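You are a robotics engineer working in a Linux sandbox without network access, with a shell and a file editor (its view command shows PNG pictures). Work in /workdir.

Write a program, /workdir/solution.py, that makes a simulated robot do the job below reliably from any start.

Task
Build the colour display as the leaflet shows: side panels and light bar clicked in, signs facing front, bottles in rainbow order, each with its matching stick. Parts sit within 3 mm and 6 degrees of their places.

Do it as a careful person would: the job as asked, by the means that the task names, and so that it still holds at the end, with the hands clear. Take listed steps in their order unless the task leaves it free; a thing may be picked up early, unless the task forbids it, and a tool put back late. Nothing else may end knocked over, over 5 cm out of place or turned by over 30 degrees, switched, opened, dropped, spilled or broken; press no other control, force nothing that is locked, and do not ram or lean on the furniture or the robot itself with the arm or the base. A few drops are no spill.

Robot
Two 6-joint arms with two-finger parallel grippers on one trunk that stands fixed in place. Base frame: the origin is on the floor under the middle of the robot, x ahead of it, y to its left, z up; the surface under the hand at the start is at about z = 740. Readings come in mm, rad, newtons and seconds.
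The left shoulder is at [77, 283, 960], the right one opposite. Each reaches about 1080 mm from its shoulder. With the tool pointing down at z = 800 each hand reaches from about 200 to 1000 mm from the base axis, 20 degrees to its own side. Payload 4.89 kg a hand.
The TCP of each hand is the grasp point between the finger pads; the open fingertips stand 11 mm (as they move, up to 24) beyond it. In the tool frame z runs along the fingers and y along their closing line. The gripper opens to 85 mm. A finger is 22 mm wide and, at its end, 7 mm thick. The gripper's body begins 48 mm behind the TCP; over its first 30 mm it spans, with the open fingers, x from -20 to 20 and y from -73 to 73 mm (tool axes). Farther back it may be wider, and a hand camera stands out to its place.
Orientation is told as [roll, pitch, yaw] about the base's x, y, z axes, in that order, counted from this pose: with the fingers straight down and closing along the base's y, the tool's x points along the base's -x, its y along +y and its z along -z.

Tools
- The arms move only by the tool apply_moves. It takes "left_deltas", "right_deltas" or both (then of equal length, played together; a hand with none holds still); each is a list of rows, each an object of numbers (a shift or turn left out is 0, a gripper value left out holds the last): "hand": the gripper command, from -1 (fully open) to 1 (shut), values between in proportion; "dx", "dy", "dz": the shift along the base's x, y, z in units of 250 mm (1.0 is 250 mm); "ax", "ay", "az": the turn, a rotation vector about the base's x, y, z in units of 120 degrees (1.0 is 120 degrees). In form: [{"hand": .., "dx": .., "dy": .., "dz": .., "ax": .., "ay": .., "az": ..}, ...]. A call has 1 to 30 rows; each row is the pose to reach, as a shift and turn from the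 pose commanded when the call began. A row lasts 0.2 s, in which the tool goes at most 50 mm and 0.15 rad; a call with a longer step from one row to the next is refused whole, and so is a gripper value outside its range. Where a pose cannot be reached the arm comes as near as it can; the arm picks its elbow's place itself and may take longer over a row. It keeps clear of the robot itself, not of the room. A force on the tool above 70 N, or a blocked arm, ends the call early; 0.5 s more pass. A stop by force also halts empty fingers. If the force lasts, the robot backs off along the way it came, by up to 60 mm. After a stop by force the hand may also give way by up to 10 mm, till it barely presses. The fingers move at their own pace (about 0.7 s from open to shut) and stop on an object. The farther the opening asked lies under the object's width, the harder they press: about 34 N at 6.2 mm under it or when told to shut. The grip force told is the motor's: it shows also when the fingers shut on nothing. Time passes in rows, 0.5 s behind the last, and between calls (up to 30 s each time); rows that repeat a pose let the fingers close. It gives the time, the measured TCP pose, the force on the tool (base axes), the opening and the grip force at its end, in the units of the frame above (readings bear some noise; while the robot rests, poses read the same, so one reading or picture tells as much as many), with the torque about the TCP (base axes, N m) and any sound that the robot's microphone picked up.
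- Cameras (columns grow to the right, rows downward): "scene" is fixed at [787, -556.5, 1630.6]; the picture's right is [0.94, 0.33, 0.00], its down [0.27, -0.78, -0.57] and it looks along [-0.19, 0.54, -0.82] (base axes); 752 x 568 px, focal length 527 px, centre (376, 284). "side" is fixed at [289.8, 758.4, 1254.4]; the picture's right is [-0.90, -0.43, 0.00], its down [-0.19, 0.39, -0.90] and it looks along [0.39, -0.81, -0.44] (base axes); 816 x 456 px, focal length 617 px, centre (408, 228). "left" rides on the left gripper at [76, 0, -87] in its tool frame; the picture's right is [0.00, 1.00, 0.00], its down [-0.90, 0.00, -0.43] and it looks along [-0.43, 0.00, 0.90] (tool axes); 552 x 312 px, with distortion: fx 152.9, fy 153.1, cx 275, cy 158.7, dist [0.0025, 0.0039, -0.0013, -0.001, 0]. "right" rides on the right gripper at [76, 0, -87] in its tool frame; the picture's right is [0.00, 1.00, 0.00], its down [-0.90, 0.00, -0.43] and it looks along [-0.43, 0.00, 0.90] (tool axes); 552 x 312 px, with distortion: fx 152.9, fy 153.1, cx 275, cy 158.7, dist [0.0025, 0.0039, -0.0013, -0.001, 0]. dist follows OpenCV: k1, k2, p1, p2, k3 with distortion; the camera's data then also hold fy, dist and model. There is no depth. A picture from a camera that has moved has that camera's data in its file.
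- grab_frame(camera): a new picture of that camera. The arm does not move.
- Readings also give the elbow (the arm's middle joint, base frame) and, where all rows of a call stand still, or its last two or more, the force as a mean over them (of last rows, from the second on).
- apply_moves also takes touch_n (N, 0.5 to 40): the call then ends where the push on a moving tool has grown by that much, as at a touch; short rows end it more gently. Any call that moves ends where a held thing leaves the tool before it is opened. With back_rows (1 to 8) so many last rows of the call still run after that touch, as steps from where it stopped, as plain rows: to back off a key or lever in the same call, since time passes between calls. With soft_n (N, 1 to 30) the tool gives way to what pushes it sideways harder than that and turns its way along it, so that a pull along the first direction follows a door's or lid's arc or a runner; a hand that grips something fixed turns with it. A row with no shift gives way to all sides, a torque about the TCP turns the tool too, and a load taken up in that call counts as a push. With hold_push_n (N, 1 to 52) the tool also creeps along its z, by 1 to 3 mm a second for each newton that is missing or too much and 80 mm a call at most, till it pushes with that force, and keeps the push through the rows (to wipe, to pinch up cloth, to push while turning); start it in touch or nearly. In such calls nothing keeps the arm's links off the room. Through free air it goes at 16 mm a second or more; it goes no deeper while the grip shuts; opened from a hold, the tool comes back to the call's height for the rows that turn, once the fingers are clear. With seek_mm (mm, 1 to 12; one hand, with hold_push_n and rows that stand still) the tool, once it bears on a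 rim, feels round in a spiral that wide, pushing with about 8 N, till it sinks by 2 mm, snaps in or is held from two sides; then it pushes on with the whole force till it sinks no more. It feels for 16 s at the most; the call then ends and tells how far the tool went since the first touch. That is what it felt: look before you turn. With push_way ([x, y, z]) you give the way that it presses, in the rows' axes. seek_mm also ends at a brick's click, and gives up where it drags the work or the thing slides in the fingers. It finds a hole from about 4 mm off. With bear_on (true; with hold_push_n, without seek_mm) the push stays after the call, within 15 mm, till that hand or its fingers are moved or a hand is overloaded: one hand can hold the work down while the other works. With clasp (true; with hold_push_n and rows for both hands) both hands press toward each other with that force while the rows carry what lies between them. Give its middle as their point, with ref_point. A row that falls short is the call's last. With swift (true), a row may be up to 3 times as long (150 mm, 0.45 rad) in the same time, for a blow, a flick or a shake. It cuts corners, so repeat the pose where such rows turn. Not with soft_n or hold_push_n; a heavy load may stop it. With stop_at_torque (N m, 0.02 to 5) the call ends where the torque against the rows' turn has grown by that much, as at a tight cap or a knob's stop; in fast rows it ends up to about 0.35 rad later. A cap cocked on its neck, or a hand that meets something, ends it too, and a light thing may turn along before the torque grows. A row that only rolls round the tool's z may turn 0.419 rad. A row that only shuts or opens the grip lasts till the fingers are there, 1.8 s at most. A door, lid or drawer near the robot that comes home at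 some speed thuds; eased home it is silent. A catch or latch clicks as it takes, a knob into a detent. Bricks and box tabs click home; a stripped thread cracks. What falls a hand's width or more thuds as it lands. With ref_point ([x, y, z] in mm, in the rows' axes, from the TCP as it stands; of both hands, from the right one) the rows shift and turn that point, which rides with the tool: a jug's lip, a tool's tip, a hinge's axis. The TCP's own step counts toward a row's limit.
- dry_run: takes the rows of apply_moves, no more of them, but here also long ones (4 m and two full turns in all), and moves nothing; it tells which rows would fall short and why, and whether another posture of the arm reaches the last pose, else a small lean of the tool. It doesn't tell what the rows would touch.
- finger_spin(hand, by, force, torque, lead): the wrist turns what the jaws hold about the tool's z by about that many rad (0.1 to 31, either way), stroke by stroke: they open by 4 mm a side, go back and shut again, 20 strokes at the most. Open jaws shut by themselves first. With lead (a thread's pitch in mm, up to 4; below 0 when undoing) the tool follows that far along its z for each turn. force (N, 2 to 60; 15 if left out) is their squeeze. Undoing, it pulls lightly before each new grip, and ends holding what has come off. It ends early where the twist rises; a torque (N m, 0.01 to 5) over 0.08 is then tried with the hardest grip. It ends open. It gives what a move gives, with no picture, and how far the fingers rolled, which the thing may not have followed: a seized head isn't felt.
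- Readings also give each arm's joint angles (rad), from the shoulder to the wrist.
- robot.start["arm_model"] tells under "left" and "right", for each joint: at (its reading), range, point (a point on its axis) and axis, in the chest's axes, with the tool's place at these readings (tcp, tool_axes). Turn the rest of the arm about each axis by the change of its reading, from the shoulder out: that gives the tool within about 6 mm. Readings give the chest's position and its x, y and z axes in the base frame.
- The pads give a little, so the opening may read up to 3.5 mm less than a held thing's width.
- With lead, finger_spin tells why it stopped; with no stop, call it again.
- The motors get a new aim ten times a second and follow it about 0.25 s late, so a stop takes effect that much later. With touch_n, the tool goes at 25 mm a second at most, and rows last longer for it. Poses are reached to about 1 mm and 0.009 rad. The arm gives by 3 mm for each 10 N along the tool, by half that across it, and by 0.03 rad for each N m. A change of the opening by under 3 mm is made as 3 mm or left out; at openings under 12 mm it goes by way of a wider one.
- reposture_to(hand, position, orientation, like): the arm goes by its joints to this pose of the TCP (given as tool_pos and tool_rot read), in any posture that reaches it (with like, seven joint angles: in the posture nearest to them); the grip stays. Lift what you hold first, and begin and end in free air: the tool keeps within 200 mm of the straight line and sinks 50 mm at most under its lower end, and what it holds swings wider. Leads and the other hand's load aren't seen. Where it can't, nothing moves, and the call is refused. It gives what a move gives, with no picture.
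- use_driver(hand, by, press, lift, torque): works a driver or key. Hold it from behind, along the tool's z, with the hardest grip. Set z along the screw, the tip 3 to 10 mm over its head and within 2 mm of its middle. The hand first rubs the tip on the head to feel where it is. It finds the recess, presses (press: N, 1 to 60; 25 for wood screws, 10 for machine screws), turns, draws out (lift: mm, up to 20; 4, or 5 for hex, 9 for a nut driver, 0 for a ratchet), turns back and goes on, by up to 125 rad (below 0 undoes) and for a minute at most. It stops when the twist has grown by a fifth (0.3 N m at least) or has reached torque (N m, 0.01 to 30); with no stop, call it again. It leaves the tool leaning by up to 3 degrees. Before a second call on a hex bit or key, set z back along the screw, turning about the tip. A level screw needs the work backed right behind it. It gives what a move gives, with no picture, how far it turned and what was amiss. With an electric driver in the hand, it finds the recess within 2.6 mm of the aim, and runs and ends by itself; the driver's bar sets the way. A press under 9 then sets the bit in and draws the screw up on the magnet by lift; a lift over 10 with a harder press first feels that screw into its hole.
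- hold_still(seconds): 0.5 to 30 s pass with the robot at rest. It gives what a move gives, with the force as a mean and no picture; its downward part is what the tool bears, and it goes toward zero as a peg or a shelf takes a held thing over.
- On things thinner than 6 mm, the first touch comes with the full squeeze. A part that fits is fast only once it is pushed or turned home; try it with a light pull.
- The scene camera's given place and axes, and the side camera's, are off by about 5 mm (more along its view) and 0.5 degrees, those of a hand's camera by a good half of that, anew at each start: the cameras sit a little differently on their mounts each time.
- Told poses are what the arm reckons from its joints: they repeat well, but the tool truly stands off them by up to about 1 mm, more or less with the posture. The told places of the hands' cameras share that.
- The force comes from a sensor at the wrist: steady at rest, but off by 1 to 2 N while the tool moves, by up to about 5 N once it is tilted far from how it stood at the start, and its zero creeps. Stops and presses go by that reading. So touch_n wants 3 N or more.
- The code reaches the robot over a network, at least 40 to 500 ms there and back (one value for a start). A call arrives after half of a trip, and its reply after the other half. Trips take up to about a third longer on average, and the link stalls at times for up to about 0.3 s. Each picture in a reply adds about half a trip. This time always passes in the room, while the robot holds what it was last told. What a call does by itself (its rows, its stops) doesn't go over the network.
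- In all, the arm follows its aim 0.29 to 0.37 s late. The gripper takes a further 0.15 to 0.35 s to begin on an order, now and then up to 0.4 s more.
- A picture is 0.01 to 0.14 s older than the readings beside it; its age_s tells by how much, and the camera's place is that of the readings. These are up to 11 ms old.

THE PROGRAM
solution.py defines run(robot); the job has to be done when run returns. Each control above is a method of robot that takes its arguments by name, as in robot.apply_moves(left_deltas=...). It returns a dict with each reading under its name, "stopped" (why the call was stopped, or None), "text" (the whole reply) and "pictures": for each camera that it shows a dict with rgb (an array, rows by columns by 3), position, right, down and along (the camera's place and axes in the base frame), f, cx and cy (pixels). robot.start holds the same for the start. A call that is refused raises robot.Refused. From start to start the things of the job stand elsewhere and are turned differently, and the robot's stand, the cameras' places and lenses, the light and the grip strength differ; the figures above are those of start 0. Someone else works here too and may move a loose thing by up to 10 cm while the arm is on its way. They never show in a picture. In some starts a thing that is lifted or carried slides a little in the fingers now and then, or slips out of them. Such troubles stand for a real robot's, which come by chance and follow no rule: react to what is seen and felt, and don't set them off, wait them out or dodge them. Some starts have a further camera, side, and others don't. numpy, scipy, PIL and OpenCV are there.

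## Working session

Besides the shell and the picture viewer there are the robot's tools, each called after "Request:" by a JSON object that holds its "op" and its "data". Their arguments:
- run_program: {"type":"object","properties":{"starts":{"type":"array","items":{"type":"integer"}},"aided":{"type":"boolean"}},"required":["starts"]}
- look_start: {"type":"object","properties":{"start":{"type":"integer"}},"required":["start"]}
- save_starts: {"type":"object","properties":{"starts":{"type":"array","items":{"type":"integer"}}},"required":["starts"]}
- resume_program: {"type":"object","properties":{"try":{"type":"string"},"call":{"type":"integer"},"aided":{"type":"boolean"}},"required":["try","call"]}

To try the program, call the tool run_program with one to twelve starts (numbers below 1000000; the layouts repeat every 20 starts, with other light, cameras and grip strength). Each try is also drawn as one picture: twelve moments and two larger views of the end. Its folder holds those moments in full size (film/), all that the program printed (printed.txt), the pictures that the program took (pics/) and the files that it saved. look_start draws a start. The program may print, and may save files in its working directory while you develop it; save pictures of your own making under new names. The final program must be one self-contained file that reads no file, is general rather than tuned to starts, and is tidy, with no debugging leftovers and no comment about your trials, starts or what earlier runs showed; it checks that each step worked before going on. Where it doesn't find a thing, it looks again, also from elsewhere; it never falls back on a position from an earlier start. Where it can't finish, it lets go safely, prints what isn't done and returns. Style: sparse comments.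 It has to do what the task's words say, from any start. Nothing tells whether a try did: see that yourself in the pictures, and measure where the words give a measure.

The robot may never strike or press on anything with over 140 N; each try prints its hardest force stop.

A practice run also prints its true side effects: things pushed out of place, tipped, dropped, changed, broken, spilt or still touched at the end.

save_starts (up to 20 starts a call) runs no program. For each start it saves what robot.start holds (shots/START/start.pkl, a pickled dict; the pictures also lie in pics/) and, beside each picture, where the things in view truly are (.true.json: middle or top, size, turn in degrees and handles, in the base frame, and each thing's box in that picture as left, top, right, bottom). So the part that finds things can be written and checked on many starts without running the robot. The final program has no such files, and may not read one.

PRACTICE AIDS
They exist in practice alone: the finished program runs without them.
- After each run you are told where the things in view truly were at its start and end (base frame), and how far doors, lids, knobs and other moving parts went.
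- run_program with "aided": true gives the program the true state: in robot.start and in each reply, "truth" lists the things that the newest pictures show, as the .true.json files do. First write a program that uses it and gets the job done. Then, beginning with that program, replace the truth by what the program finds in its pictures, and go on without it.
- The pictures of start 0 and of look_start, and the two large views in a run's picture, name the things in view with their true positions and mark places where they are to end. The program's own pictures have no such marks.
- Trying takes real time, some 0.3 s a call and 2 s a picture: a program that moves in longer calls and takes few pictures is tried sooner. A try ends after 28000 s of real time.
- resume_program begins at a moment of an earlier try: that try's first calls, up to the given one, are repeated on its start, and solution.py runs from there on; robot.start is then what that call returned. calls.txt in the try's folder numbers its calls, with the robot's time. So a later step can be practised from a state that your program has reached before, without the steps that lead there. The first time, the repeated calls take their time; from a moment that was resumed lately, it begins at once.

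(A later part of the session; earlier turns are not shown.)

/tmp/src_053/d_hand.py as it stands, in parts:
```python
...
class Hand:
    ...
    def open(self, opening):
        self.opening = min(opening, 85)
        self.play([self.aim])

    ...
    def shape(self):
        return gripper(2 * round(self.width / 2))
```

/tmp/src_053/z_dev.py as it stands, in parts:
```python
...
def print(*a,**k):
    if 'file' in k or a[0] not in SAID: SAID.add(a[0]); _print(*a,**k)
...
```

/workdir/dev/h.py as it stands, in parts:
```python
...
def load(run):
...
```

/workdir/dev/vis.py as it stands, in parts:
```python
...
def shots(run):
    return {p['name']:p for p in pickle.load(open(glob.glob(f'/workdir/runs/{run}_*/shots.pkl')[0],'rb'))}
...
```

Request:
{"op": "run_program", "data": {"starts": [308,309,310,311,312,313,314,315]}}

```text
start 308: the program ran to its end; ended at 1240 s after 580 calls; force stops 0; side effects: none; picture: runs/054_start308/film.png
truly, at the start (base frame, mm): upper display shelf middle [732.0, -65.0, 756.0], turned -93.0 degrees; header sign middle [745.0, -378.0, 809.0], turned -90.0 degrees; red tester bottle middle [607.0, 110.0, 784.0], turned -115.0 degrees; orange tester bottle middle [542.0, 190.0, 784.0], turned -78.0 degrees; yellow tester bottle middle [607.0, 165.0, 784.0], turned -91.0 degrees; red tester stick middle [531.0, -433.0, 788.0], turned -90.0 degrees; orange tester stick middle [580.0, -364.0, 788.0], turned -90.0 degrees; yellow tester stick middle [530.0, -295.0, 788.0], turned -90.0 degrees; green tester bottle middle [542.0, 245.0, 784.0], turned -104.0 degrees; blue tester bottle middle [607.0, 220.0, 784.0], turned -67.0 degrees; purple tester bottle middle [542.0, 85.0, 784.0], turned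 -80.0 degrees; pink tester bottle middle [542.0, 135.0, 784.0], turned -93.0 degrees; green tester stick middle [530.0, -387.0, 788.0], turned -90.0 degrees; blue tester stick middle [580.0, -318.0, 788.0], turned -90.0 degrees; purple tester stick middle [581.0, -410.0, 788.0], turned -90.0 degrees; pink tester stick middle [530.0, -341.0, 788.0], turned -90.0 degrees
truly, at the end (base frame, mm): upper display shelf middle [637.0, -100.0, 830.0], turned -90.0 degrees; header sign middle [655.0, -101.0, 885.0], turned -90.0 degrees; red tester bottle middle [627.0, -18.0, 863.0], turned -114.0 degrees; orange tester bottle middle [628.0, -88.0, 863.0], turned -78.0 degrees; yellow tester bottle middle [628.0, -159.0, 863.0], turned -92.0 degrees; red tester stick middle [629.0, -51.0, 868.0], turned -90.0 degrees; orange tester stick middle [629.0, -121.0, 868.0], turned -90.0 degrees; yellow tester stick middle [629.0, -191.0, 868.0], turned -90.0 degrees; green tester bottle middle [571.0, 17.0, 791.0], turned -104.0 degrees; blue tester bottle middle [571.0, -52.0, 791.0], turned -66.0 degrees; purple tester bottle middle [571.0, -123.0, 791.0], turned -80.0 degrees; pink tester bottle middle [571.0, -192.0, 791.0], turned -92.0 degrees; green tester stick middle [572.0, -16.0, 795.0], turned -90.0 degrees; blue tester stick middle [572.0, -86.0, 795.0], turned -90.0 degrees; purple tester stick middle [572.0, -156.0, 795.0], turned -90.0 degrees; pink tester stick middle [573.0, -226.0, 795.0], turned -90.0 degrees
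The display is built.

start 309: the program ran to its end; ended at 986 s after 553 calls; force stops 0; side effects: none; picture: runs/054_start309/film.png
truly, at the start (base frame, mm): upper display shelf middle [829.0, -150.0, 756.0], turned -90.0 degrees; header sign middle [845.0, -428.0, 809.0], turned -90.0 degrees; red tester bottle middle [707.0, 60.0, 784.0], turned -115.0 degrees; orange tester bottle middle [642.0, 140.0, 784.0], turned -78.0 degrees; yellow tester bottle middle [707.0, 115.0, 784.0], turned -91.0 degrees; red tester stick middle [630.0, -483.0, 788.0], turned -90.0 degrees; orange tester stick middle [680.0, -414.0, 788.0], turned -90.0 degrees; yellow tester stick middle [630.0, -345.0, 788.0], turned -90.0 degrees; green tester bottle middle [642.0, 195.0, 784.0], turned -104.0 degrees; blue tester bottle middle [707.0, 170.0, 784.0], turned -67.0 degrees; purple tester bottle middle [642.0, 35.0, 784.0], turned -80.0 degrees; pink tester bottle middle [642.0, 85.0, 784.0], turned -93.0 degrees; green tester stick middle [630.0, -437.0, 788.0], turned -90.0 degrees; blue tester stick middle [680.0, -368.0, 788.0], turned -90.0 degrees; purple tester stick middle [680.0, -460.0, 788.0], turned -90.0 degrees; pink tester stick middle [630.0, -391.0, 788.0], turned -90.0 degrees
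truly, at the end (base frame, mm): upper display shelf middle [737.0, -151.0, 830.0], turned -90.0 degrees; header sign middle [756.0, -151.0, 885.0], turned -90.0 degrees; red tester bottle middle [728.0, -68.0, 863.0], turned -115.0 degrees; orange tester bottle middle [729.0, -138.0, 863.0], turned -78.0 degrees; yellow tester bottle middle [727.0, -209.0, 863.0], turned -91.0 degrees; red tester stick middle [729.0, -102.0, 868.0], turned -90.0 degrees; orange tester stick middle [729.0, -172.0, 868.0], turned -90.0 degrees; yellow tester stick middle [729.0, -241.0, 868.0], turned -90.0 degrees; green tester bottle middle [671.0, -33.0, 791.0], turned -104.0 degrees; blue tester bottle middle [671.0, -103.0, 791.0], turned -66.0 degrees; purple tester bottle middle [671.0, -173.0, 791.0], turned -81.0 degrees; pink tester bottle middle [670.0, -244.0, 791.0], turned -92.0 degrees; green tester stick middle [673.0, -66.0, 795.0], turned -90.0 degrees; blue tester stick middle [673.0, -136.0, 795.0], turned -90.0 degrees; purple tester stick middle [672.0, -206.0, 795.0], turned -90.0 degrees; pink tester stick middle [672.0, -276.0, 795.0], turned -90.0 degrees
The display is built.

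start 310: the program ran to its end; ended at 1487 s after 653 calls; force stops 0; side effects: none; picture: runs/054_start310/film.png
truly, at the start (base frame, mm): upper display shelf middle [729.0, -100.0, 756.0], turned -90.0 degrees; header sign middle [745.0, -378.0, 809.0], turned -90.0 degrees; red tester bottle middle [607.0, 110.0, 784.0], turned -115.0 degrees; orange tester bottle middle [542.0, 190.0, 784.0], turned -78.0 degrees; yellow tester bottle middle [607.0, 165.0, 784.0], turned -91.0 degrees; red tester stick middle [530.0, -433.0, 788.0], turned -90.0 degrees; orange tester stick middle [580.0, -364.0, 788.0], turned -90.0 degrees; yellow tester stick middle [530.0, -295.0, 788.0], turned -90.0 degrees; green tester bottle middle [542.0, 245.0, 784.0], turned -104.0 degrees; blue tester bottle middle [607.0, 220.0, 784.0], turned -67.0 degrees; purple tester bottle middle [542.0, 85.0, 784.0], turned -80.0 degrees; pink tester bottle middle [542.0, 135.0, 784.0], turned -93.0 degrees; green tester stick middle [530.0, -387.0, 788.0], turned -90.0 degrees; blue tester stick middle [580.0, -318.0, 788.0], turned -90.0 degrees; purple tester stick middle [580.0, -410.0, 788.0], turned -90.0 degrees; pink tester stick middle [530.0, -341.0, 788.0], turned -90.0 degrees
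truly, at the end (base frame, mm): upper display shelf middle [638.0, -100.0, 830.0], turned -90.0 degrees; header sign middle [657.0, -100.0, 885.0], turned -90.0 degrees; red tester bottle middle [629.0, -18.0, 863.0], turned -115.0 degrees; orange tester bottle middle [628.0, -88.0, 863.0], turned -78.0 degrees; yellow tester bottle middle [628.0, -159.0, 863.0], turned -91.0 degrees; red tester stick middle [630.0, -52.0, 868.0], turned -90.0 degrees; orange tester stick middle [631.0, -121.0, 868.0], turned -90.0 degrees; yellow tester stick middle [630.0, -191.0, 868.0], turned -90.0 degrees; green tester bottle middle [571.0, 17.0, 791.0], turned -104.0 degrees; blue tester bottle middle [571.0, -53.0, 791.0], turned -68.0 degrees; purple tester bottle middle [571.0, -123.0, 791.0], turned -81.0 degrees; pink tester bottle middle [572.0, -193.0, 791.0], turned -93.0 degrees; green tester stick middle [573.0, -16.0, 795.0], turned -90.0 degrees; blue tester stick middle [573.0, -86.0, 795.0], turned -90.0 degrees; purple tester stick middle [573.0, -156.0, 795.0], turned -90.0 degrees; pink tester stick middle [573.0, -226.0, 795.0], turned -90.0 degrees
right side panel: it left the fingers
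The display is built.

start 311: the program ran to its end; ended at 1118 s after 547 calls; force stops 0; side effects: none; picture: runs/054_start311/film.png
truly, at the start (base frame, mm): upper display shelf middle [729.0, -100.0, 756.0], turned -90.0 degrees; header sign middle [745.0, -378.0, 809.0], turned -90.0 degrees; red tester bottle middle [607.0, 110.0, 784.0], turned -115.0 degrees; orange tester bottle middle [542.0, 190.0, 784.0], turned -78.0 degrees; yellow tester bottle middle [607.0, 165.0, 784.0], turned -91.0 degrees; red tester stick middle [531.0, -433.0, 788.0], turned -90.0 degrees; orange tester stick middle [580.0, -364.0, 788.0], turned -90.0 degrees; yellow tester stick middle [530.0, -295.0, 788.0], turned -90.0 degrees; green tester bottle middle [542.0, 245.0, 784.0], turned -104.0 degrees; blue tester bottle middle [607.0, 220.0, 784.0], turned -67.0 degrees; purple tester bottle middle [542.0, 85.0, 784.0], turned -80.0 degrees; pink tester bottle middle [542.0, 135.0, 784.0], turned -93.0 degrees; green tester stick middle [530.0, -387.0, 788.0], turned -90.0 degrees; blue tester stick middle [580.0, -318.0, 788.0], turned -90.0 degrees; purple tester stick middle [580.0, -410.0, 788.0], turned -90.0 degrees; pink tester stick middle [530.0, -341.0, 788.0], turned -90.0 degrees
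truly, at the end (base frame, mm): upper display shelf middle [637.0, -100.0, 830.0], turned -90.0 degrees; header sign middle [656.0, -101.0, 885.0], turned -90.0 degrees; red tester bottle middle [628.0, -18.0, 863.0], turned -114.0 degrees; orange tester bottle middle [629.0, -88.0, 863.0], turned -78.0 degrees; yellow tester bottle middle [628.0, -159.0, 863.0], turned -91.0 degrees; red tester stick middle [630.0, -51.0, 868.0], turned -90.0 degrees; orange tester stick middle [630.0, -121.0, 868.0], turned -90.0 degrees; yellow tester stick middle [629.0, -191.0, 868.0], turned -90.0 degrees; green tester bottle middle [571.0, 17.0, 791.0], turned -104.0 degrees; blue tester bottle middle [571.0, -52.0, 791.0], turned -67.0 degrees; purple tester bottle middle [571.0, -123.0, 791.0], turned -79.0 degrees; pink tester bottle middle [571.0, -192.0, 791.0], turned -92.0 degrees; green tester stick middle [574.0, -16.0, 795.0], turned -90.0 degrees; blue tester stick middle [573.0, -86.0, 795.0], turned -90.0 degrees; purple tester stick middle [573.0, -155.0, 795.0], turned -90.0 degrees; pink tester stick middle [573.0, -225.0, 795.0], turned -90.0 degrees
The display is built.

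start 312: the program ran to its end; ended at 1022 s after 569 calls; force stops 0; side effects: none; picture: runs/054_start312/film.png
truly, at the start (base frame, mm): upper display shelf middle [829.0, -100.0, 756.0], turned -90.0 degrees; header sign middle [845.0, -378.0, 809.0], turned -90.0 degrees; red tester bottle middle [707.0, 110.0, 784.0], turned -115.0 degrees; orange tester bottle middle [642.0, 190.0, 784.0], turned -78.0 degrees; yellow tester bottle middle [707.0, 165.0, 784.0], turned -91.0 degrees; red tester stick middle [630.0, -433.0, 788.0], turned -90.0 degrees; orange tester stick middle [680.0, -364.0, 788.0], turned -90.0 degrees; yellow tester stick middle [630.0, -295.0, 788.0], turned -90.0 degrees; green tester bottle middle [642.0, 245.0, 784.0], turned -104.0 degrees; blue tester bottle middle [707.0, 220.0, 784.0], turned -67.0 degrees; purple tester bottle middle [642.0, 85.0, 784.0], turned -80.0 degrees; pink tester bottle middle [642.0, 135.0, 784.0], turned -93.0 degrees; green tester stick middle [630.0, -387.0, 788.0], turned -90.0 degrees; blue tester stick middle [680.0, -318.0, 788.0], turned -90.0 degrees; purple tester stick middle [680.0, -410.0, 788.0], turned -90.0 degrees; pink tester stick middle [630.0, -341.0, 788.0], turned -90.0 degrees
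truly, at the end (base frame, mm): upper display shelf middle [737.0, -100.0, 830.0], turned -90.0 degrees; header sign middle [756.0, -100.0, 885.0], turned -90.0 degrees; red tester bottle middle [728.0, -18.0, 863.0], turned -115.0 degrees; orange tester bottle middle [728.0, -89.0, 863.0], turned -78.0 degrees; yellow tester bottle middle [728.0, -159.0, 863.0], turned -91.0 degrees; red tester stick middle [729.0, -52.0, 868.0], turned -90.0 degrees; orange tester stick middle [730.0, -121.0, 868.0], turned -90.0 degrees; yellow tester stick middle [730.0, -192.0, 868.0], turned -90.0 degrees; green tester bottle middle [671.0, 16.0, 791.0], turned -104.0 degrees; blue tester bottle middle [672.0, -53.0, 791.0], turned -67.0 degrees; purple tester bottle middle [672.0, -124.0, 791.0], turned -80.0 degrees; pink tester bottle middle [672.0, -193.0, 791.0], turned -94.0 degrees; green tester stick middle [673.0, -16.0, 795.0], turned -90.0 degrees; blue tester stick middle [673.0, -86.0, 795.0], turned -90.0 degrees; purple tester stick middle [673.0, -156.0, 795.0], turned -90.0 degrees; pink tester stick middle [673.0, -226.0, 795.0], turned -90.0 degrees
The display is built.

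start 313: the program ran to its end; ended at 1067 s after 568 calls; force stops 0; side effects: none; picture: runs/054_start313/film.png
truly, at the start (base frame, mm): upper display shelf middle [773.0, 60.0, 756.0], turned 91.0 degrees; header sign middle [795.0, -278.0, 809.0], turned -90.0 degrees; red tester bottle middle [657.0, 210.0, 784.0], turned -115.0 degrees; orange tester bottle middle [592.0, 290.0, 784.0], turned -78.0 degrees; yellow tester bottle middle [657.0, 265.0, 784.0], turned -91.0 degrees; red tester stick middle [580.0, -333.0, 788.0], turned -90.0 degrees; orange tester stick middle [630.0, -264.0, 788.0], turned -90.0 degrees; yellow tester stick middle [580.0, -195.0, 788.0], turned -90.0 degrees; green tester bottle middle [592.0, 345.0, 784.0], turned -104.0 degrees; blue tester bottle middle [657.0, 320.0, 784.0], turned -67.0 degrees; purple tester bottle middle [592.0, 185.0, 784.0], turned -80.0 degrees; pink tester bottle middle [592.0, 235.0, 784.0], turned -93.0 degrees; green tester stick middle [580.0, -287.0, 788.0], turned -90.0 degrees; blue tester stick middle [630.0, -218.0, 788.0], turned -90.0 degrees; purple tester stick middle [630.0, -310.0, 788.0], turned -90.0 degrees; pink tester stick middle [580.0, -241.0, 788.0], turned -90.0 degrees
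truly, at the end (base frame, mm): upper display shelf middle [687.0, 0.0, 830.0], turned -90.0 degrees; header sign middle [707.0, 0.0, 885.0], turned -90.0 degrees; red tester bottle middle [679.0, 82.0, 863.0], turned -114.0 degrees; orange tester bottle middle [679.0, 12.0, 863.0], turned -78.0 degrees; yellow tester bottle middle [679.0, -58.0, 863.0], turned -94.0 degrees; red tester stick middle [680.0, 49.0, 868.0], turned -90.0 degrees; orange tester stick middle [680.0, -21.0, 868.0], turned -90.0 degrees; yellow tester stick middle [680.0, -91.0, 868.0], turned -90.0 degrees; green tester bottle middle [622.0, 117.0, 791.0], turned -103.0 degrees; blue tester bottle middle [621.0, 47.0, 791.0], turned -67.0 degrees; purple tester bottle middle [622.0, -23.0, 791.0], turned -79.0 degrees; pink tester bottle middle [622.0, -93.0, 791.0], turned -92.0 degrees; green tester stick middle [623.0, 84.0, 795.0], turned -90.0 degrees; blue tester stick middle [623.0, 14.0, 795.0], turned -90.0 degrees; purple tester stick middle [623.0, -56.0, 795.0], turned -91.0 degrees; pink tester stick middle [622.0, -126.0, 795.0], turned -90.0 degrees
The display is built.

start 314: the program ran to its end; ended at 953 s after 545 calls; force stops 0; side effects: none; picture: runs/054_start314/film.png
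truly, at the start (base frame, mm): upper display shelf middle [779.0, -100.0, 756.0], turned -90.0 degrees; header sign middle [795.0, -378.0, 809.0], turned -90.0 degrees; red tester bottle middle [657.0, 110.0, 784.0], turned -115.0 degrees; orange tester bottle middle [592.0, 190.0, 784.0], turned -78.0 degrees; yellow tester bottle middle [657.0, 165.0, 784.0], turned -91.0 degrees; red tester stick middle [581.0, -433.0, 788.0], turned -90.0 degrees; orange tester stick middle [630.0, -364.0, 788.0], turned -90.0 degrees; yellow tester stick middle [580.0, -295.0, 788.0], turned -90.0 degrees; green tester bottle middle [592.0, 245.0, 784.0], turned -104.0 degrees; blue tester bottle middle [657.0, 220.0, 784.0], turned -67.0 degrees; purple tester bottle middle [592.0, 85.0, 784.0], turned -80.0 degrees; pink tester bottle middle [592.0, 135.0, 784.0], turned -93.0 degrees; green tester stick middle [580.0, -387.0, 788.0], turned -90.0 degrees; blue tester stick middle [630.0, -318.0, 788.0], turned -90.0 degrees; purple tester stick middle [630.0, -410.0, 788.0], turned -90.0 degrees; pink tester stick middle [580.0, -341.0, 788.0], turned -90.0 degrees
truly, at the end (base frame, mm): upper display shelf middle [688.0, -99.0, 830.0], turned -90.0 degrees; header sign middle [707.0, -100.0, 885.0], turned -90.0 degrees; red tester bottle middle [678.0, -18.0, 863.0], turned -115.0 degrees; orange tester bottle middle [678.0, -87.0, 863.0], turned -78.0 degrees; yellow tester bottle middle [679.0, -158.0, 863.0], turned -91.0 degrees; red tester stick middle [680.0, -50.0, 868.0], turned -90.0 degrees; orange tester stick middle [681.0, -121.0, 868.0], turned -90.0 degrees; yellow tester stick middle [681.0, -190.0, 868.0], turned -90.0 degrees; green tester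 bottle middle [621.0, 17.0, 791.0], turned -104.0 degrees; blue tester bottle middle [622.0, -53.0, 791.0], turned -67.0 degrees; purple tester bottle middle [622.0, -123.0, 791.0], turned -80.0 degrees; pink tester bottle middle [621.0, -193.0, 791.0], turned -93.0 degrees; green tester stick middle [623.0, -16.0, 795.0], turned -90.0 degrees; blue tester stick middle [623.0, -86.0, 795.0], turned -90.0 degrees; purple tester stick middle [623.0, -156.0, 795.0], turned -90.0 degrees; pink tester stick middle [623.0, -226.0, 795.0], turned -90.0 degrees
The display is built.

start 315: the program ran to its end; ended at 1131 s after 634 calls; force stops 0; side effects: none; picture: runs/054_start315/film.png
truly, at the start (base frame, mm): upper display shelf middle [779.0, 0.0, 756.0], turned -90.0 degrees; header sign middle [795.0, -278.0, 809.0], turned -90.0 degrees; red tester bottle middle [657.0, 210.0, 784.0], turned -115.0 degrees; orange tester bottle middle [592.0, 290.0, 784.0], turned -78.0 degrees; yellow tester bottle middle [657.0, 265.0, 784.0], turned -91.0 degrees; red tester stick middle [580.0, -333.0, 788.0], turned -90.0 degrees; orange tester stick middle [630.0, -264.0, 788.0], turned -90.0 degrees; yellow tester stick middle [580.0, -195.0, 788.0], turned -90.0 degrees; green tester bottle middle [592.0, 345.0, 784.0], turned -104.0 degrees; blue tester bottle middle [657.0, 320.0, 784.0], turned -67.0 degrees; purple tester bottle middle [592.0, 185.0, 784.0], turned -80.0 degrees; pink tester bottle middle [592.0, 235.0, 784.0], turned -93.0 degrees; green tester stick middle [580.0, -287.0, 788.0], turned -90.0 degrees; blue tester stick middle [630.0, -218.0, 788.0], turned -90.0 degrees; purple tester stick middle [630.0, -310.0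, 788.0], turned -90.0 degrees; pink tester stick middle [580.0, -241.0, 788.0], turned -90.0 degrees
truly, at the end (base frame, mm): upper display shelf middle [687.0, 0.0, 830.0], turned -90.0 degrees; header sign middle [706.0, 0.0, 885.0], turned -90.0 degrees; red tester bottle middle [679.0, 82.0, 863.0], turned -115.0 degrees; orange tester bottle middle [678.0, 13.0, 863.0], turned 12.0 degrees; yellow tester bottle middle [678.0, -58.0, 863.0], turned -91.0 degrees; red tester stick middle [679.0, 49.0, 868.0], turned -90.0 degrees; orange tester stick middle [679.0, -21.0, 868.0], turned -90.0 degrees; yellow tester stick middle [678.0, -91.0, 868.0], turned -89.0 degrees; green tester bottle middle [621.0, 117.0, 791.0], turned -104.0 degrees; blue tester bottle middle [621.0, 47.0, 791.0], turned -67.0 degrees; purple tester bottle middle [621.0, -23.0, 791.0], turned -80.0 degrees; pink tester bottle middle [622.0, -93.0, 791.0], turned -94.0 degrees; green tester stick middle [622.0, 85.0, 795.0], turned -90.0 degrees; blue tester stick middle [623.0, 14.0, 795.0], turned -90.0 degrees; purple tester stick middle [622.0, -56.0, 795.0], turned -90.0 degrees; pink tester stick middle [623.0, -126.0, 795.0], turned -90.0 degrees
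orange bottle: it left the fingers
The display is built.
```

View /workdir/runs/054_start315/film.png

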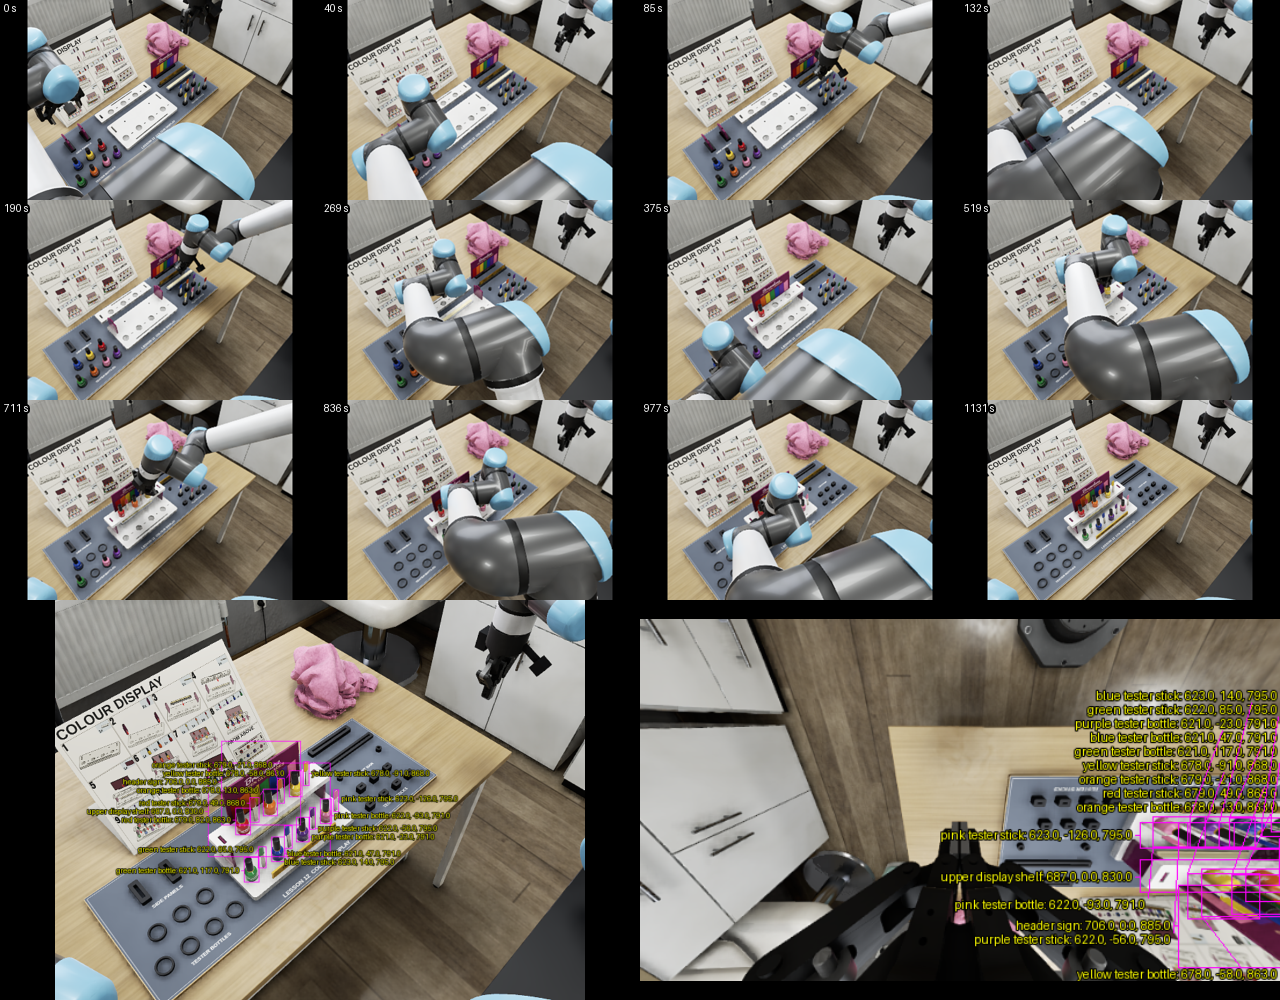

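```bash
cd /workdir; ls runs/054_start315 runs/054_start315/film; ls runs/054_start315/pics | tail -5; cat dev/tp.py
```

```text
runs/054_start315:
calls.txt
film
film.png
pics
printed.txt
solution.py

runs/054_start315/film:
00_0s.png
01_40s.png
02_85s.png
03_132s.png
04_190s.png
05_269s.png
06_375s.png
07_519s.png
08_711s.png
09_836s.png
10_977s.png
11_1131s.png
682_left.png
685_right.json
685_right.png
687_right.json
687_right.png
# tp.py RUN t0-t1 ... : pictures of a tidy run
import sys,glob,os,cv2,numpy as np
run='/workdir/runs/'+sys.argv[1]; R=[list(map(float,a.split('-'))) for a in sys.argv[2:]]
P=sorted([p for p in glob.glob(run+'/pics/*.png') if not os.path.basename(p).startswith('000')],key=lambda p:int(os.path.basename(p).split('_')[0]))
G=[l.split() for l in open(run+'/calls.txt') if 'grab' in l]; print(len(P),len(G))
ims=[]
for p,g in zip(P,G):
    if any(a<float(g[1])<b for a,b in R):
        im=cv2.imread(p)[::-1,::-1].copy(); cv2.putText(im,'%s c%s t%s'%(os.path.basename(p),g[0],g[1]),(2,14),0,.5,(0,255,255)); ims.append(im)
while len(ims)%3: ims.append(0*ims[0])
cv2.imwrite('/workdir/v/a.png',np.vstack([np.hstack(ims[i:i+3]) for i in range(0,len(ims),3)]))
```

```bash
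cd /workdir; cat > dev/ends.py <<'E'
import sys,glob,os,cv2,numpy as np
rows=[]
for run in sorted(glob.glob('/workdir/runs/%s_start*'%sys.argv[1])):
    P=sorted([p for p in glob.glob(run+'/pics/*.png')],key=lambda p:int(os.path.basename(p).split('_')[0]))
    F=sorted(glob.glob(run+'/film/*.png'))[-1]
    a=cv2.imread(P[-3])[::-1,::-1]; b=cv2.imread(P[-1])[::-1,::-1]
    a=cv2.resize(a[90:230,230:490],None,fx=2,fy=2,interpolation=cv2.INTER_CUBIC)
    b=cv2.resize(b[90:230,62:322],None,fx=2,fy=2,interpolation=cv2.INTER_CUBIC)
    im=np.hstack([a,b]).copy(); cv2.putText(im,run[-3:],(4,18),0,.6,(0,255,255),2); rows.append(im)
while len(rows)%2: rows.append(0*rows[0])
cv2.imwrite('/workdir/v/a.png',np.vstack([np.hstack(rows[i:i+2]) for i in range(0,len(rows),2)]))
E
python3 dev/ends.py 054; for r in runs/054_start*; do echo $r $(grep -c -E 'snap|click' $r/calls.txt); done; head -5 runs/054_start315/calls.txt
```

```text
runs/054_start308 0
runs/054_start309 0
runs/054_start310 0
runs/054_start311 0
runs/054_start312 0
runs/054_start313 0
runs/054_start314 0
runs/054_start315 0
1 1.1 s reposture_to
2 2.1 s reposture_to
3 5.8 s apply_moves
4 9.4 s apply_moves
5 9.5 s grab_frame
```

View /workdir/v/a.png

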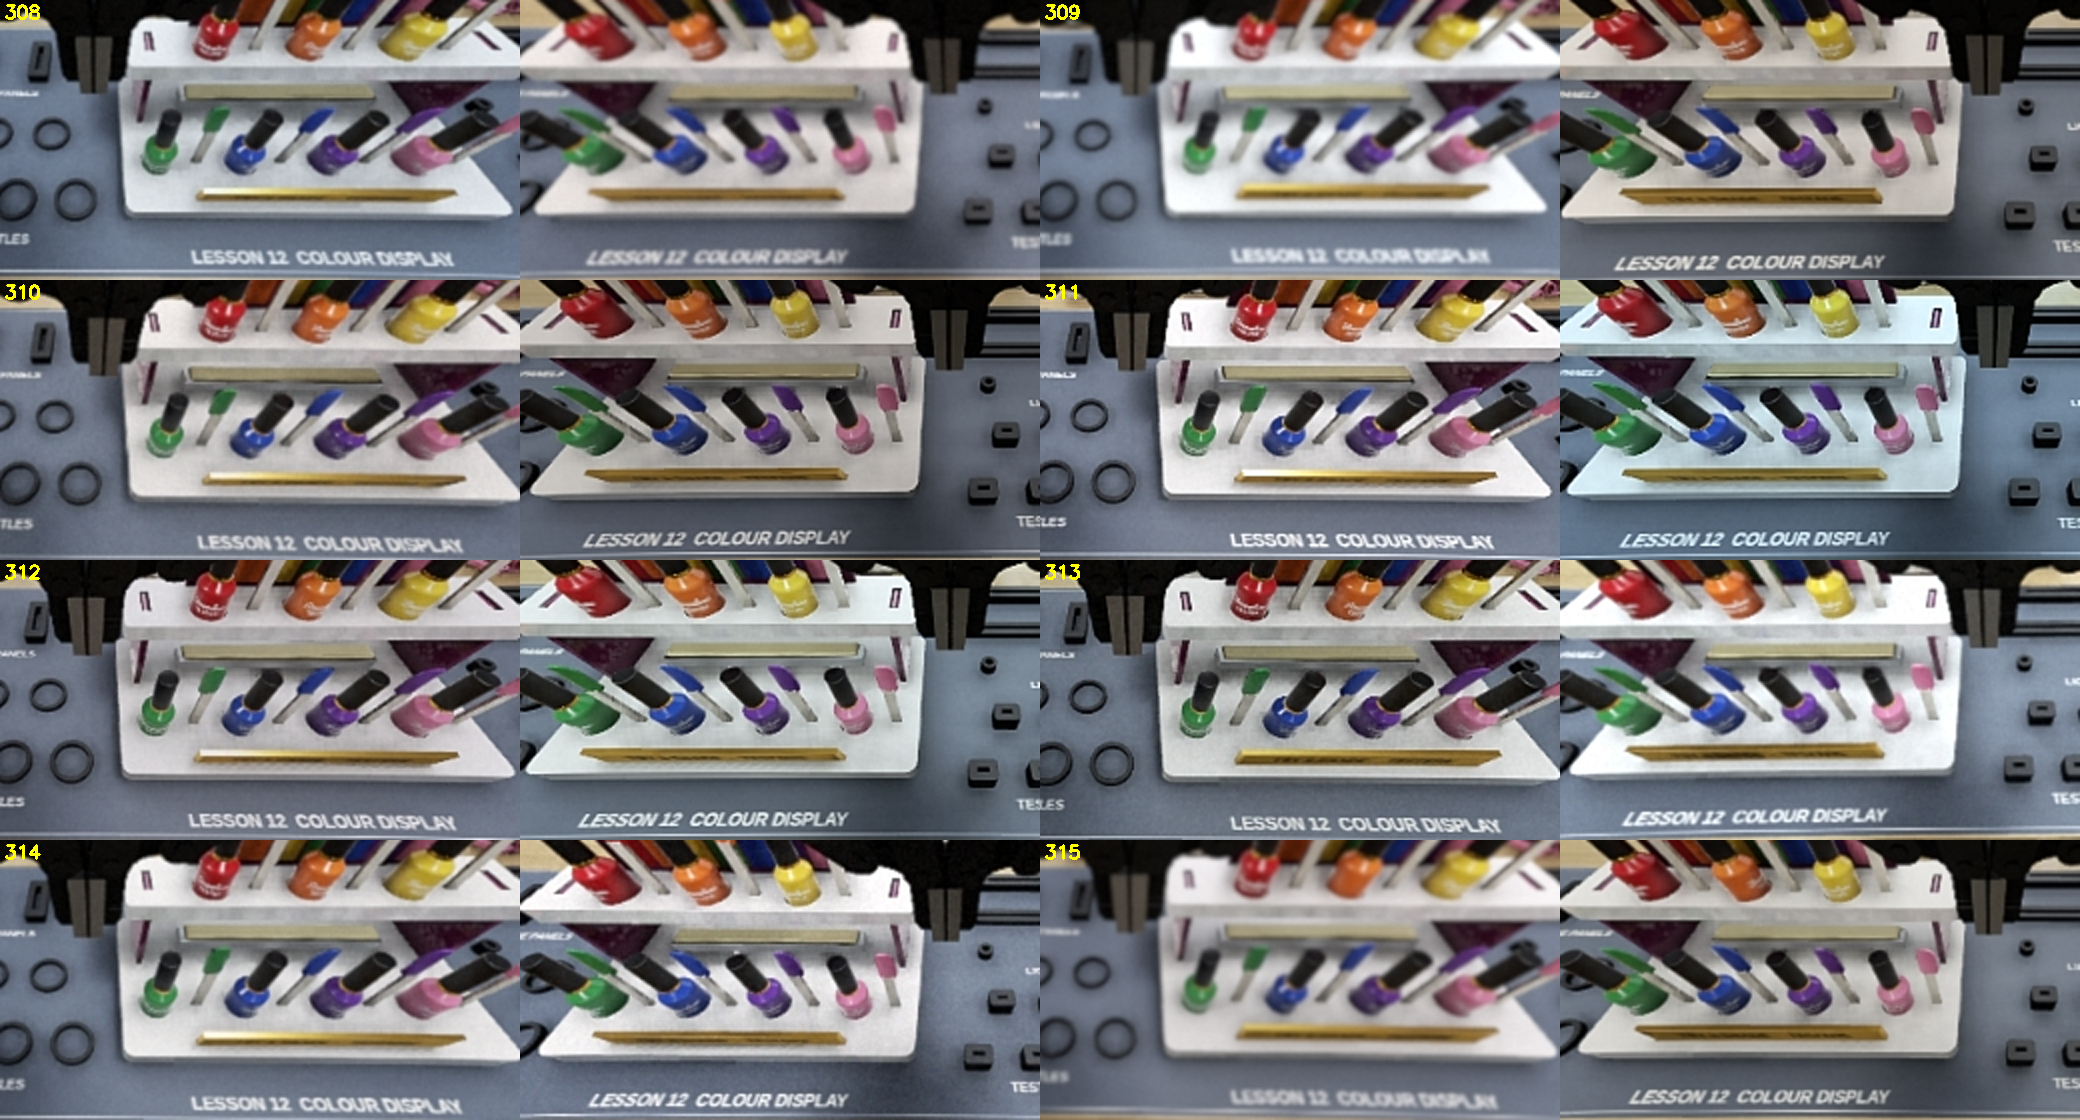

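```bash
cd /workdir; ls -la v | head -80; ls dev; ls runs | head -20; cat start0/pics/000_scene.json | head -40; ls shots | head -3; cat shots/0/pics/*scene*.true.json 2>/dev/null | head -60
```

```text
total 19052
drwxr-xr-x  2 agent agent    4096 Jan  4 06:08 .
drwxr-xr-x 10 agent agent    4096 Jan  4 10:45 ..
-rw-r--r--  1 agent agent 3333284 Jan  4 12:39 a.png
-rw-r--r--  1 agent agent 1433574 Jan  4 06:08 a1.png
-rw-r--r--  1 agent agent  695349 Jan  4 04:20 a40.png
-rw-r--r--  1 agent agent  682154 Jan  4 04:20 a47.png
-rw-r--r--  1 agent agent 2813566 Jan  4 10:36 b.png
-rw-r--r--  1 agent agent 2188192 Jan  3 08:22 sc0.png
-rw-r--r--  1 agent agent 2028338 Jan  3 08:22 sc12.png
-rw-r--r--  1 agent agent 2109120 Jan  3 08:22 sc16.png
-rw-r--r--  1 agent agent 2054463 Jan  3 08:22 sc4.png
-rw-r--r--  1 agent agent 2110992 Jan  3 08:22 sc8.png
-rw-r--r--  1 agent agent   34286 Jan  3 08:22 starts.txt
b_shelf.py
ba.npy
ba.py
bar1.py
bar2.py
bar3.py
cal4.py
chk.py
db.sh
e1.py
e2.py
e3.py
ed.py
ends.py
h.py
hs.py
inh.py
l.sh
lab.py
lib0.py
lib1.py
m0.py
mk.sh
names.py
pics.py
res.py
rs.sh
slips.py
spots.py
stock.py
sum.py
sum2.py
t.py
t1.py
t2.py
t3.py
tp.py
vis.py
z_drop.py
002_start4
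003_start4
004_start4
005_start4
006_start4
006_start5
006_start6
007_start4
008_start4
008_start5
009_start13
009_start18
009_start2
009_start9
010_start0
010_start2
011_start0
011_start1
011_start10
011_start11
{"position": [787.0, -556.5, 1630.6], "right": [0.9435, 0.3315, 0.0], "down": [0.2724, -0.7752, -0.5699], "along": [-0.1889, 0.5377, -0.8217], "f": 527.2, "cx": 376.0, "cy": 284.0, "age_s": 0.024}0
1
10
{"time_s": 0.0, "things": [{"name": "upper display shelf", "centre": [829.0, 0.0, 756.0], "size": [290.0, 56.0, 14.0], "yaw": -90.0, "tilt": 0, "foot_top_z": [749.0, 763.0], "box": [458, 263, 520, 399]}, {"name": "header sign", "centre": [845.0, -278.0, 809.0], "size": [190.0, 4.0, 114.0], "yaw": -90.0, "tilt": 0, "foot_top_z": [751.0, 866.0], "box": [449, 390, 490, 529]}, {"name": "red tester bottle", "centre": [707.0, 210.0, 784.0], "size": [26.0, 26.0, 70.0], "yaw": -115.0, "tilt": 0, "foot_top_z": [749.0, 819.0], "box": [451, 208, 464, 236]}, {"name": "orange tester bottle", "centre": [642.0, 290.0, 784.0], "size": [26.0, 26.0, 70.0], "yaw": -78.0, "tilt": 0, "foot_top_z": [749.0, 819.0], "box": [433, 176, 445, 203]}, {"name": "yellow tester bottle", "centre": [707.0, 265.0, 784.0], "size": [26.0, 26.0, 70.0], "yaw": -91.0, "tilt": 0, "foot_top_z": [749.0, 819.0], "box": [458, 190, 470, 218]}, {"name": "red tester stick", "centre": [630.0, -333.0, 788.0], "size": [14.0, 5.0, 79.0], "yaw": -90.0, "tilt": 1, "foot_top_z": [749.0, 828.0], "box": [324, 441, 330, 458]}, {"name": "orange tester stick", "centre": [680.0, -264.0, 788.0], "size": [14.0, 5.0, 79.0], "yaw": -90.0, "tilt": 1, "foot_top_z": [749.0, 828.0], "box": [369, 411, 375, 428]}, {"name": "yellow tester stick", "centre": [630.0, -195.0, 788.0], "size": [14.0, 5.0, 79.0], "yaw": -90.0, "tilt": 1, "foot_top_z":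 [749.0, 828.0], "box": [356, 364, 360, 383]}, {"name": "green tester bottle", "centre": [642.0, 345.0, 784.0], "size": [26.0, 26.0, 70.0], "yaw": -104.0, "tilt": 0, "foot_top_z": [749.0, 819.0], "box": [439, 159, 451, 186]}, {"name": "blue tester bottle", "centre": [707.0, 320.0, 784.0], "size": [26.0, 26.0, 70.0], "yaw": -67.0, "tilt": 0, "foot_top_z": [749.0, 819.0], "box": [464, 173, 476, 201]}, {"name": "purple tester bottle", "centre": [642.0, 185.0, 784.0], "size": [26.0, 26.0, 70.0], "yaw": -80.0, "tilt": 0, "foot_top_z": [749.0, 819.0], "box": [419, 209, 432, 237]}, {"name": "pink tester bottle", "centre": [642.0, 235.0, 784.0], "size": [26.0, 26.0, 70.0], "yaw": -93.0, "tilt": 0, "foot_top_z": [749.0, 819.0], "box": [426, 193, 438, 220]}, {"name": "green tester stick", "centre": [630.0, -287.0, 788.0], "size": [14.0, 5.0, 79.0], "yaw": -90.0, "tilt": 1, "foot_top_z": [749.0, 828.0], "box": [335, 414, 341, 431]}, {"name": "blue tester stick", "centre": [680.0, -218.0, 788.0], "size": [14.0, 5.0, 79.0], "yaw": -90.0, "tilt": 1, "foot_top_z": [749.0, 828.0], "box": [378, 385, 384, 404]}, {"name": "purple tester stick", "centre": [680.0, -310.0, 788.0], "size": [14.0, 5.0, 79.0], "yaw": -90.0, "tilt": 1, "foot_top_z": [749.0, 828.0], "box": [360, 437, 365, 454]}, {"name": "pink tester stick", "centre": [630.0, -241.0, 788.0], "size": [14.0, 5.0, 79.0], "yaw": -90.0, "tilt": 1, "foot_top_z": [749.0, 828.0], "box": [346, 388, 351, 406]}]}
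```

```bash
cd /workdir; cat dev/lab.py | head -40; ls runs/002_start4 runs/002_start4/pics runs/003_start4/pics | head -80; ls runs | wc -l; ls pics | head
```

```text
from h import *
import re
rows=[]
for d in sorted(glob.glob('../runs/01[45]*')):
    run=d.split('/')[-1]; V=load2(run); txt=open(d+'/log.txt').read(); ims=[]
    for c in [*UPPER,*LOWER]:
        n=c+' bottle'; ids=eval(re.search(r'fit measure \w+ (\[.*?\])',txt[txt.index('MOUNT '+n):])[1]); vs=[V[i] for i in ids]
        T=vs[0].poses[n]; T,s=refine(PARTS[n].shape,pose(T[:3,3]),vs,things(vs[0],n),(2,2,.4,.3,.3,0))
        yaw=vs[1].truth[c+' tester bottle']['yaw']+90
        a=np.radians(np.arange(-90,90,1.)+yaw); z=np.arange(32,0,-.25)
        P=np.stack(np.broadcast_arrays(-13*np.cos(a),-13*np.sin(a),z[:,None]),-1)
        ims.append(np.vstack([sample(v.rgb,v.project(apply(T,P)),method=cv2.INTER_CUBIC) for v in vs]).clip(0,255).astype(np.uint8)); ims[-1][::4,90]=0
    rows.append(np.hstack(ims))
save('a',np.vstack(rows[:4]))
runs/002_start4:
calls.txt
film.png
printed.txt
shots.pkl
solution.py
160ls: cannot access 'runs/002_start4/pics': No such file or directory
ls: cannot access 'runs/003_start4/pics': No such file or directory
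```

```bash
cd /workdir; ls -la runs/00[2-5]_start4; cat runs/002_start4/solution.py | tail -30; ls start0 start0/*; find . -name '*leaf*' | head
```

```text
runs/002_start4:
total 4032
drwxr-xr-x   2 agent agent    4096 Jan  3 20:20 .
drwxr-xr-x 162 agent agent    4096 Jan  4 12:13 ..
-rw-r--r--   1 agent agent     136 Jan  1  1970 calls.txt
-rw-r--r--   1 agent agent 1188772 Jan  1  1970 film.png
-rw-r--r--   1 agent agent    1225 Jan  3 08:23 printed.txt
-rw-r--r--   1 agent agent 2916306 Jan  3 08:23 shots.pkl
-rw-r--r--   1 agent agent    2262 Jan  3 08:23 solution.py

runs/003_start4:
total 7588
drwxr-xr-x   2 agent agent    4096 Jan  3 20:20 .
drwxr-xr-x 162 agent agent    4096 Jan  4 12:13 ..
-rw-r--r--   1 agent agent     567 Jan  1  1970 calls.txt
-rw-r--r--   1 agent agent 1537845 Jan  1  1970 film.png
-rw-r--r--   1 agent agent     561 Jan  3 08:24 printed.txt
-rw-r--r--   1 agent agent 6208123 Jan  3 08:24 shots.pkl
-rw-r--r--   1 agent agent    2508 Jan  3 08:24 solution.py

runs/004_start4:
total 32808
drwxr-xr-x   2 agent agent     4096 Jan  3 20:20 .
drwxr-xr-x 162 agent agent     4096 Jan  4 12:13 ..
-rw-r--r--   1 agent agent     2810 Jan  1  1970 calls.txt
-rw-r--r--   1 agent agent  1762619 Jan  1  1970 film.png
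-rw-r--r--   1 agent agent      107 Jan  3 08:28 printed.txt
-rw-r--r--   1 agent agent 31804404 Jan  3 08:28 shots.pkl
-rw-r--r--   1 agent agent     4486 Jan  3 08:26 solution.py

runs/005_start4:
total 6180
drwxr-xr-x   2 agent agent    4096 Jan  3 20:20 .
drwxr-xr-x 162 agent agent    4096 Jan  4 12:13 ..
-rw-r--r--   1 agent agent    1803 Jan  1  1970 calls.txt
-rw-r--r--   1 agent agent 1645518 Jan  1  1970 film.png
-rw-r--r--   1 agent agent    4285 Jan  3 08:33 printed.txt
-rw-r--r--   1 agent agent 4656171 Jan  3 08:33 shots.pkl
-rw-r--r--   1 agent agent    4053 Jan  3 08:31 solution.py
        n=min(n,30-hold)
        if w is not None: s.hand=float(np.clip(1-2*w/85,-1,1))
        rows=[]
        for i in list(range(1,n+1))+[n]*hold:
            a=d*i/n/250; b=v*i/n/np.radians(120)
            rows.append(dict(hand=s.hand,dx=a[0],dy=a[1],dz=a[2],ax=b[0],ay=b[1],az=b[2]))
        r=s.call(rows,**k)
        if r['stopped'] or k.get('hold_push_n'):
            s.cp=s.p.copy(); s.cR=s.R.copy()
        else: s.cp=p; s.cR=R
        return r
SH=[]
def snap(robot,arm,name,cam=None):
    r=robot.grab_frame(camera=cam or arm.side)
    p=dict(r['pictures'][cam or arm.side]); p['name']=name; p['tp']=arm.p.copy(); p['tR']=arm.R.copy(); p['cam']=cam or arm.side; p['w']=arm.w
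    SH.append(p); return p
def dump(): pickle.dump(SH,open('shots.pkl','wb'))
CAM=np.array([76.,0,-87])
def camgo(a,c,R,**k): return a.go(np.array(c,float)-R@CAM,R,**k)
def run(robot):
    L=Arm(robot,'left'); Rr=Arm(robot,'right')
    O=np.array([-150,-100,0.])
    r=L.go([450,420,1050],rot()); print(r['text'], list(r['pictures']), [k for k in r])
    a=Rr
    a.go([550,-200,1050],rot())
    R=rot(0,-30,0)
    camgo(a,O+[680,0,1080],R); snap(robot,a,'leaf_all')
    r=robot.grab_frame(camera='scene'); print(r['text'], [k for k in r])
    snap(robot,a,'scene','scene'); snap(robot,a,'side','side')
    dump()
start0:
pics

start0/pics:
000_left.json
000_left.png
000_right.json
000_right.png
000_scene.json
000_scene.png
000_side.json
000_side.png
```

```bash
cd /workdir; python3 - <<'E'
import pickle,cv2,numpy as np
S=pickle.load(open('runs/003_start4/shots.pkl','rb'))
print([s['name'] for s in S])
ims=[cv2.resize(np.asarray(s['rgb'])[::-1,::-1,::-1][:,76:476],None,fx=1.6,fy=1.6,interpolation=cv2.INTER_CUBIC) for s in S if np.asarray(s['rgb']).shape[0]==312]
while len(ims)%3: ims.append(0*ims[0])
cv2.imwrite('v/a.png',np.vstack([np.hstack(ims[i:i+3]) for i in range(0,len(ims),3)]))
E
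```

```text
['leaf00', 'leaf01', 'leaf02', 'leaf03', 'leaf13', 'leaf12', 'leaf11', 'leaf10', 'leaf20', 'leaf21', 'leaf22', 'leaf23']
```

View /workdir/v/a.png

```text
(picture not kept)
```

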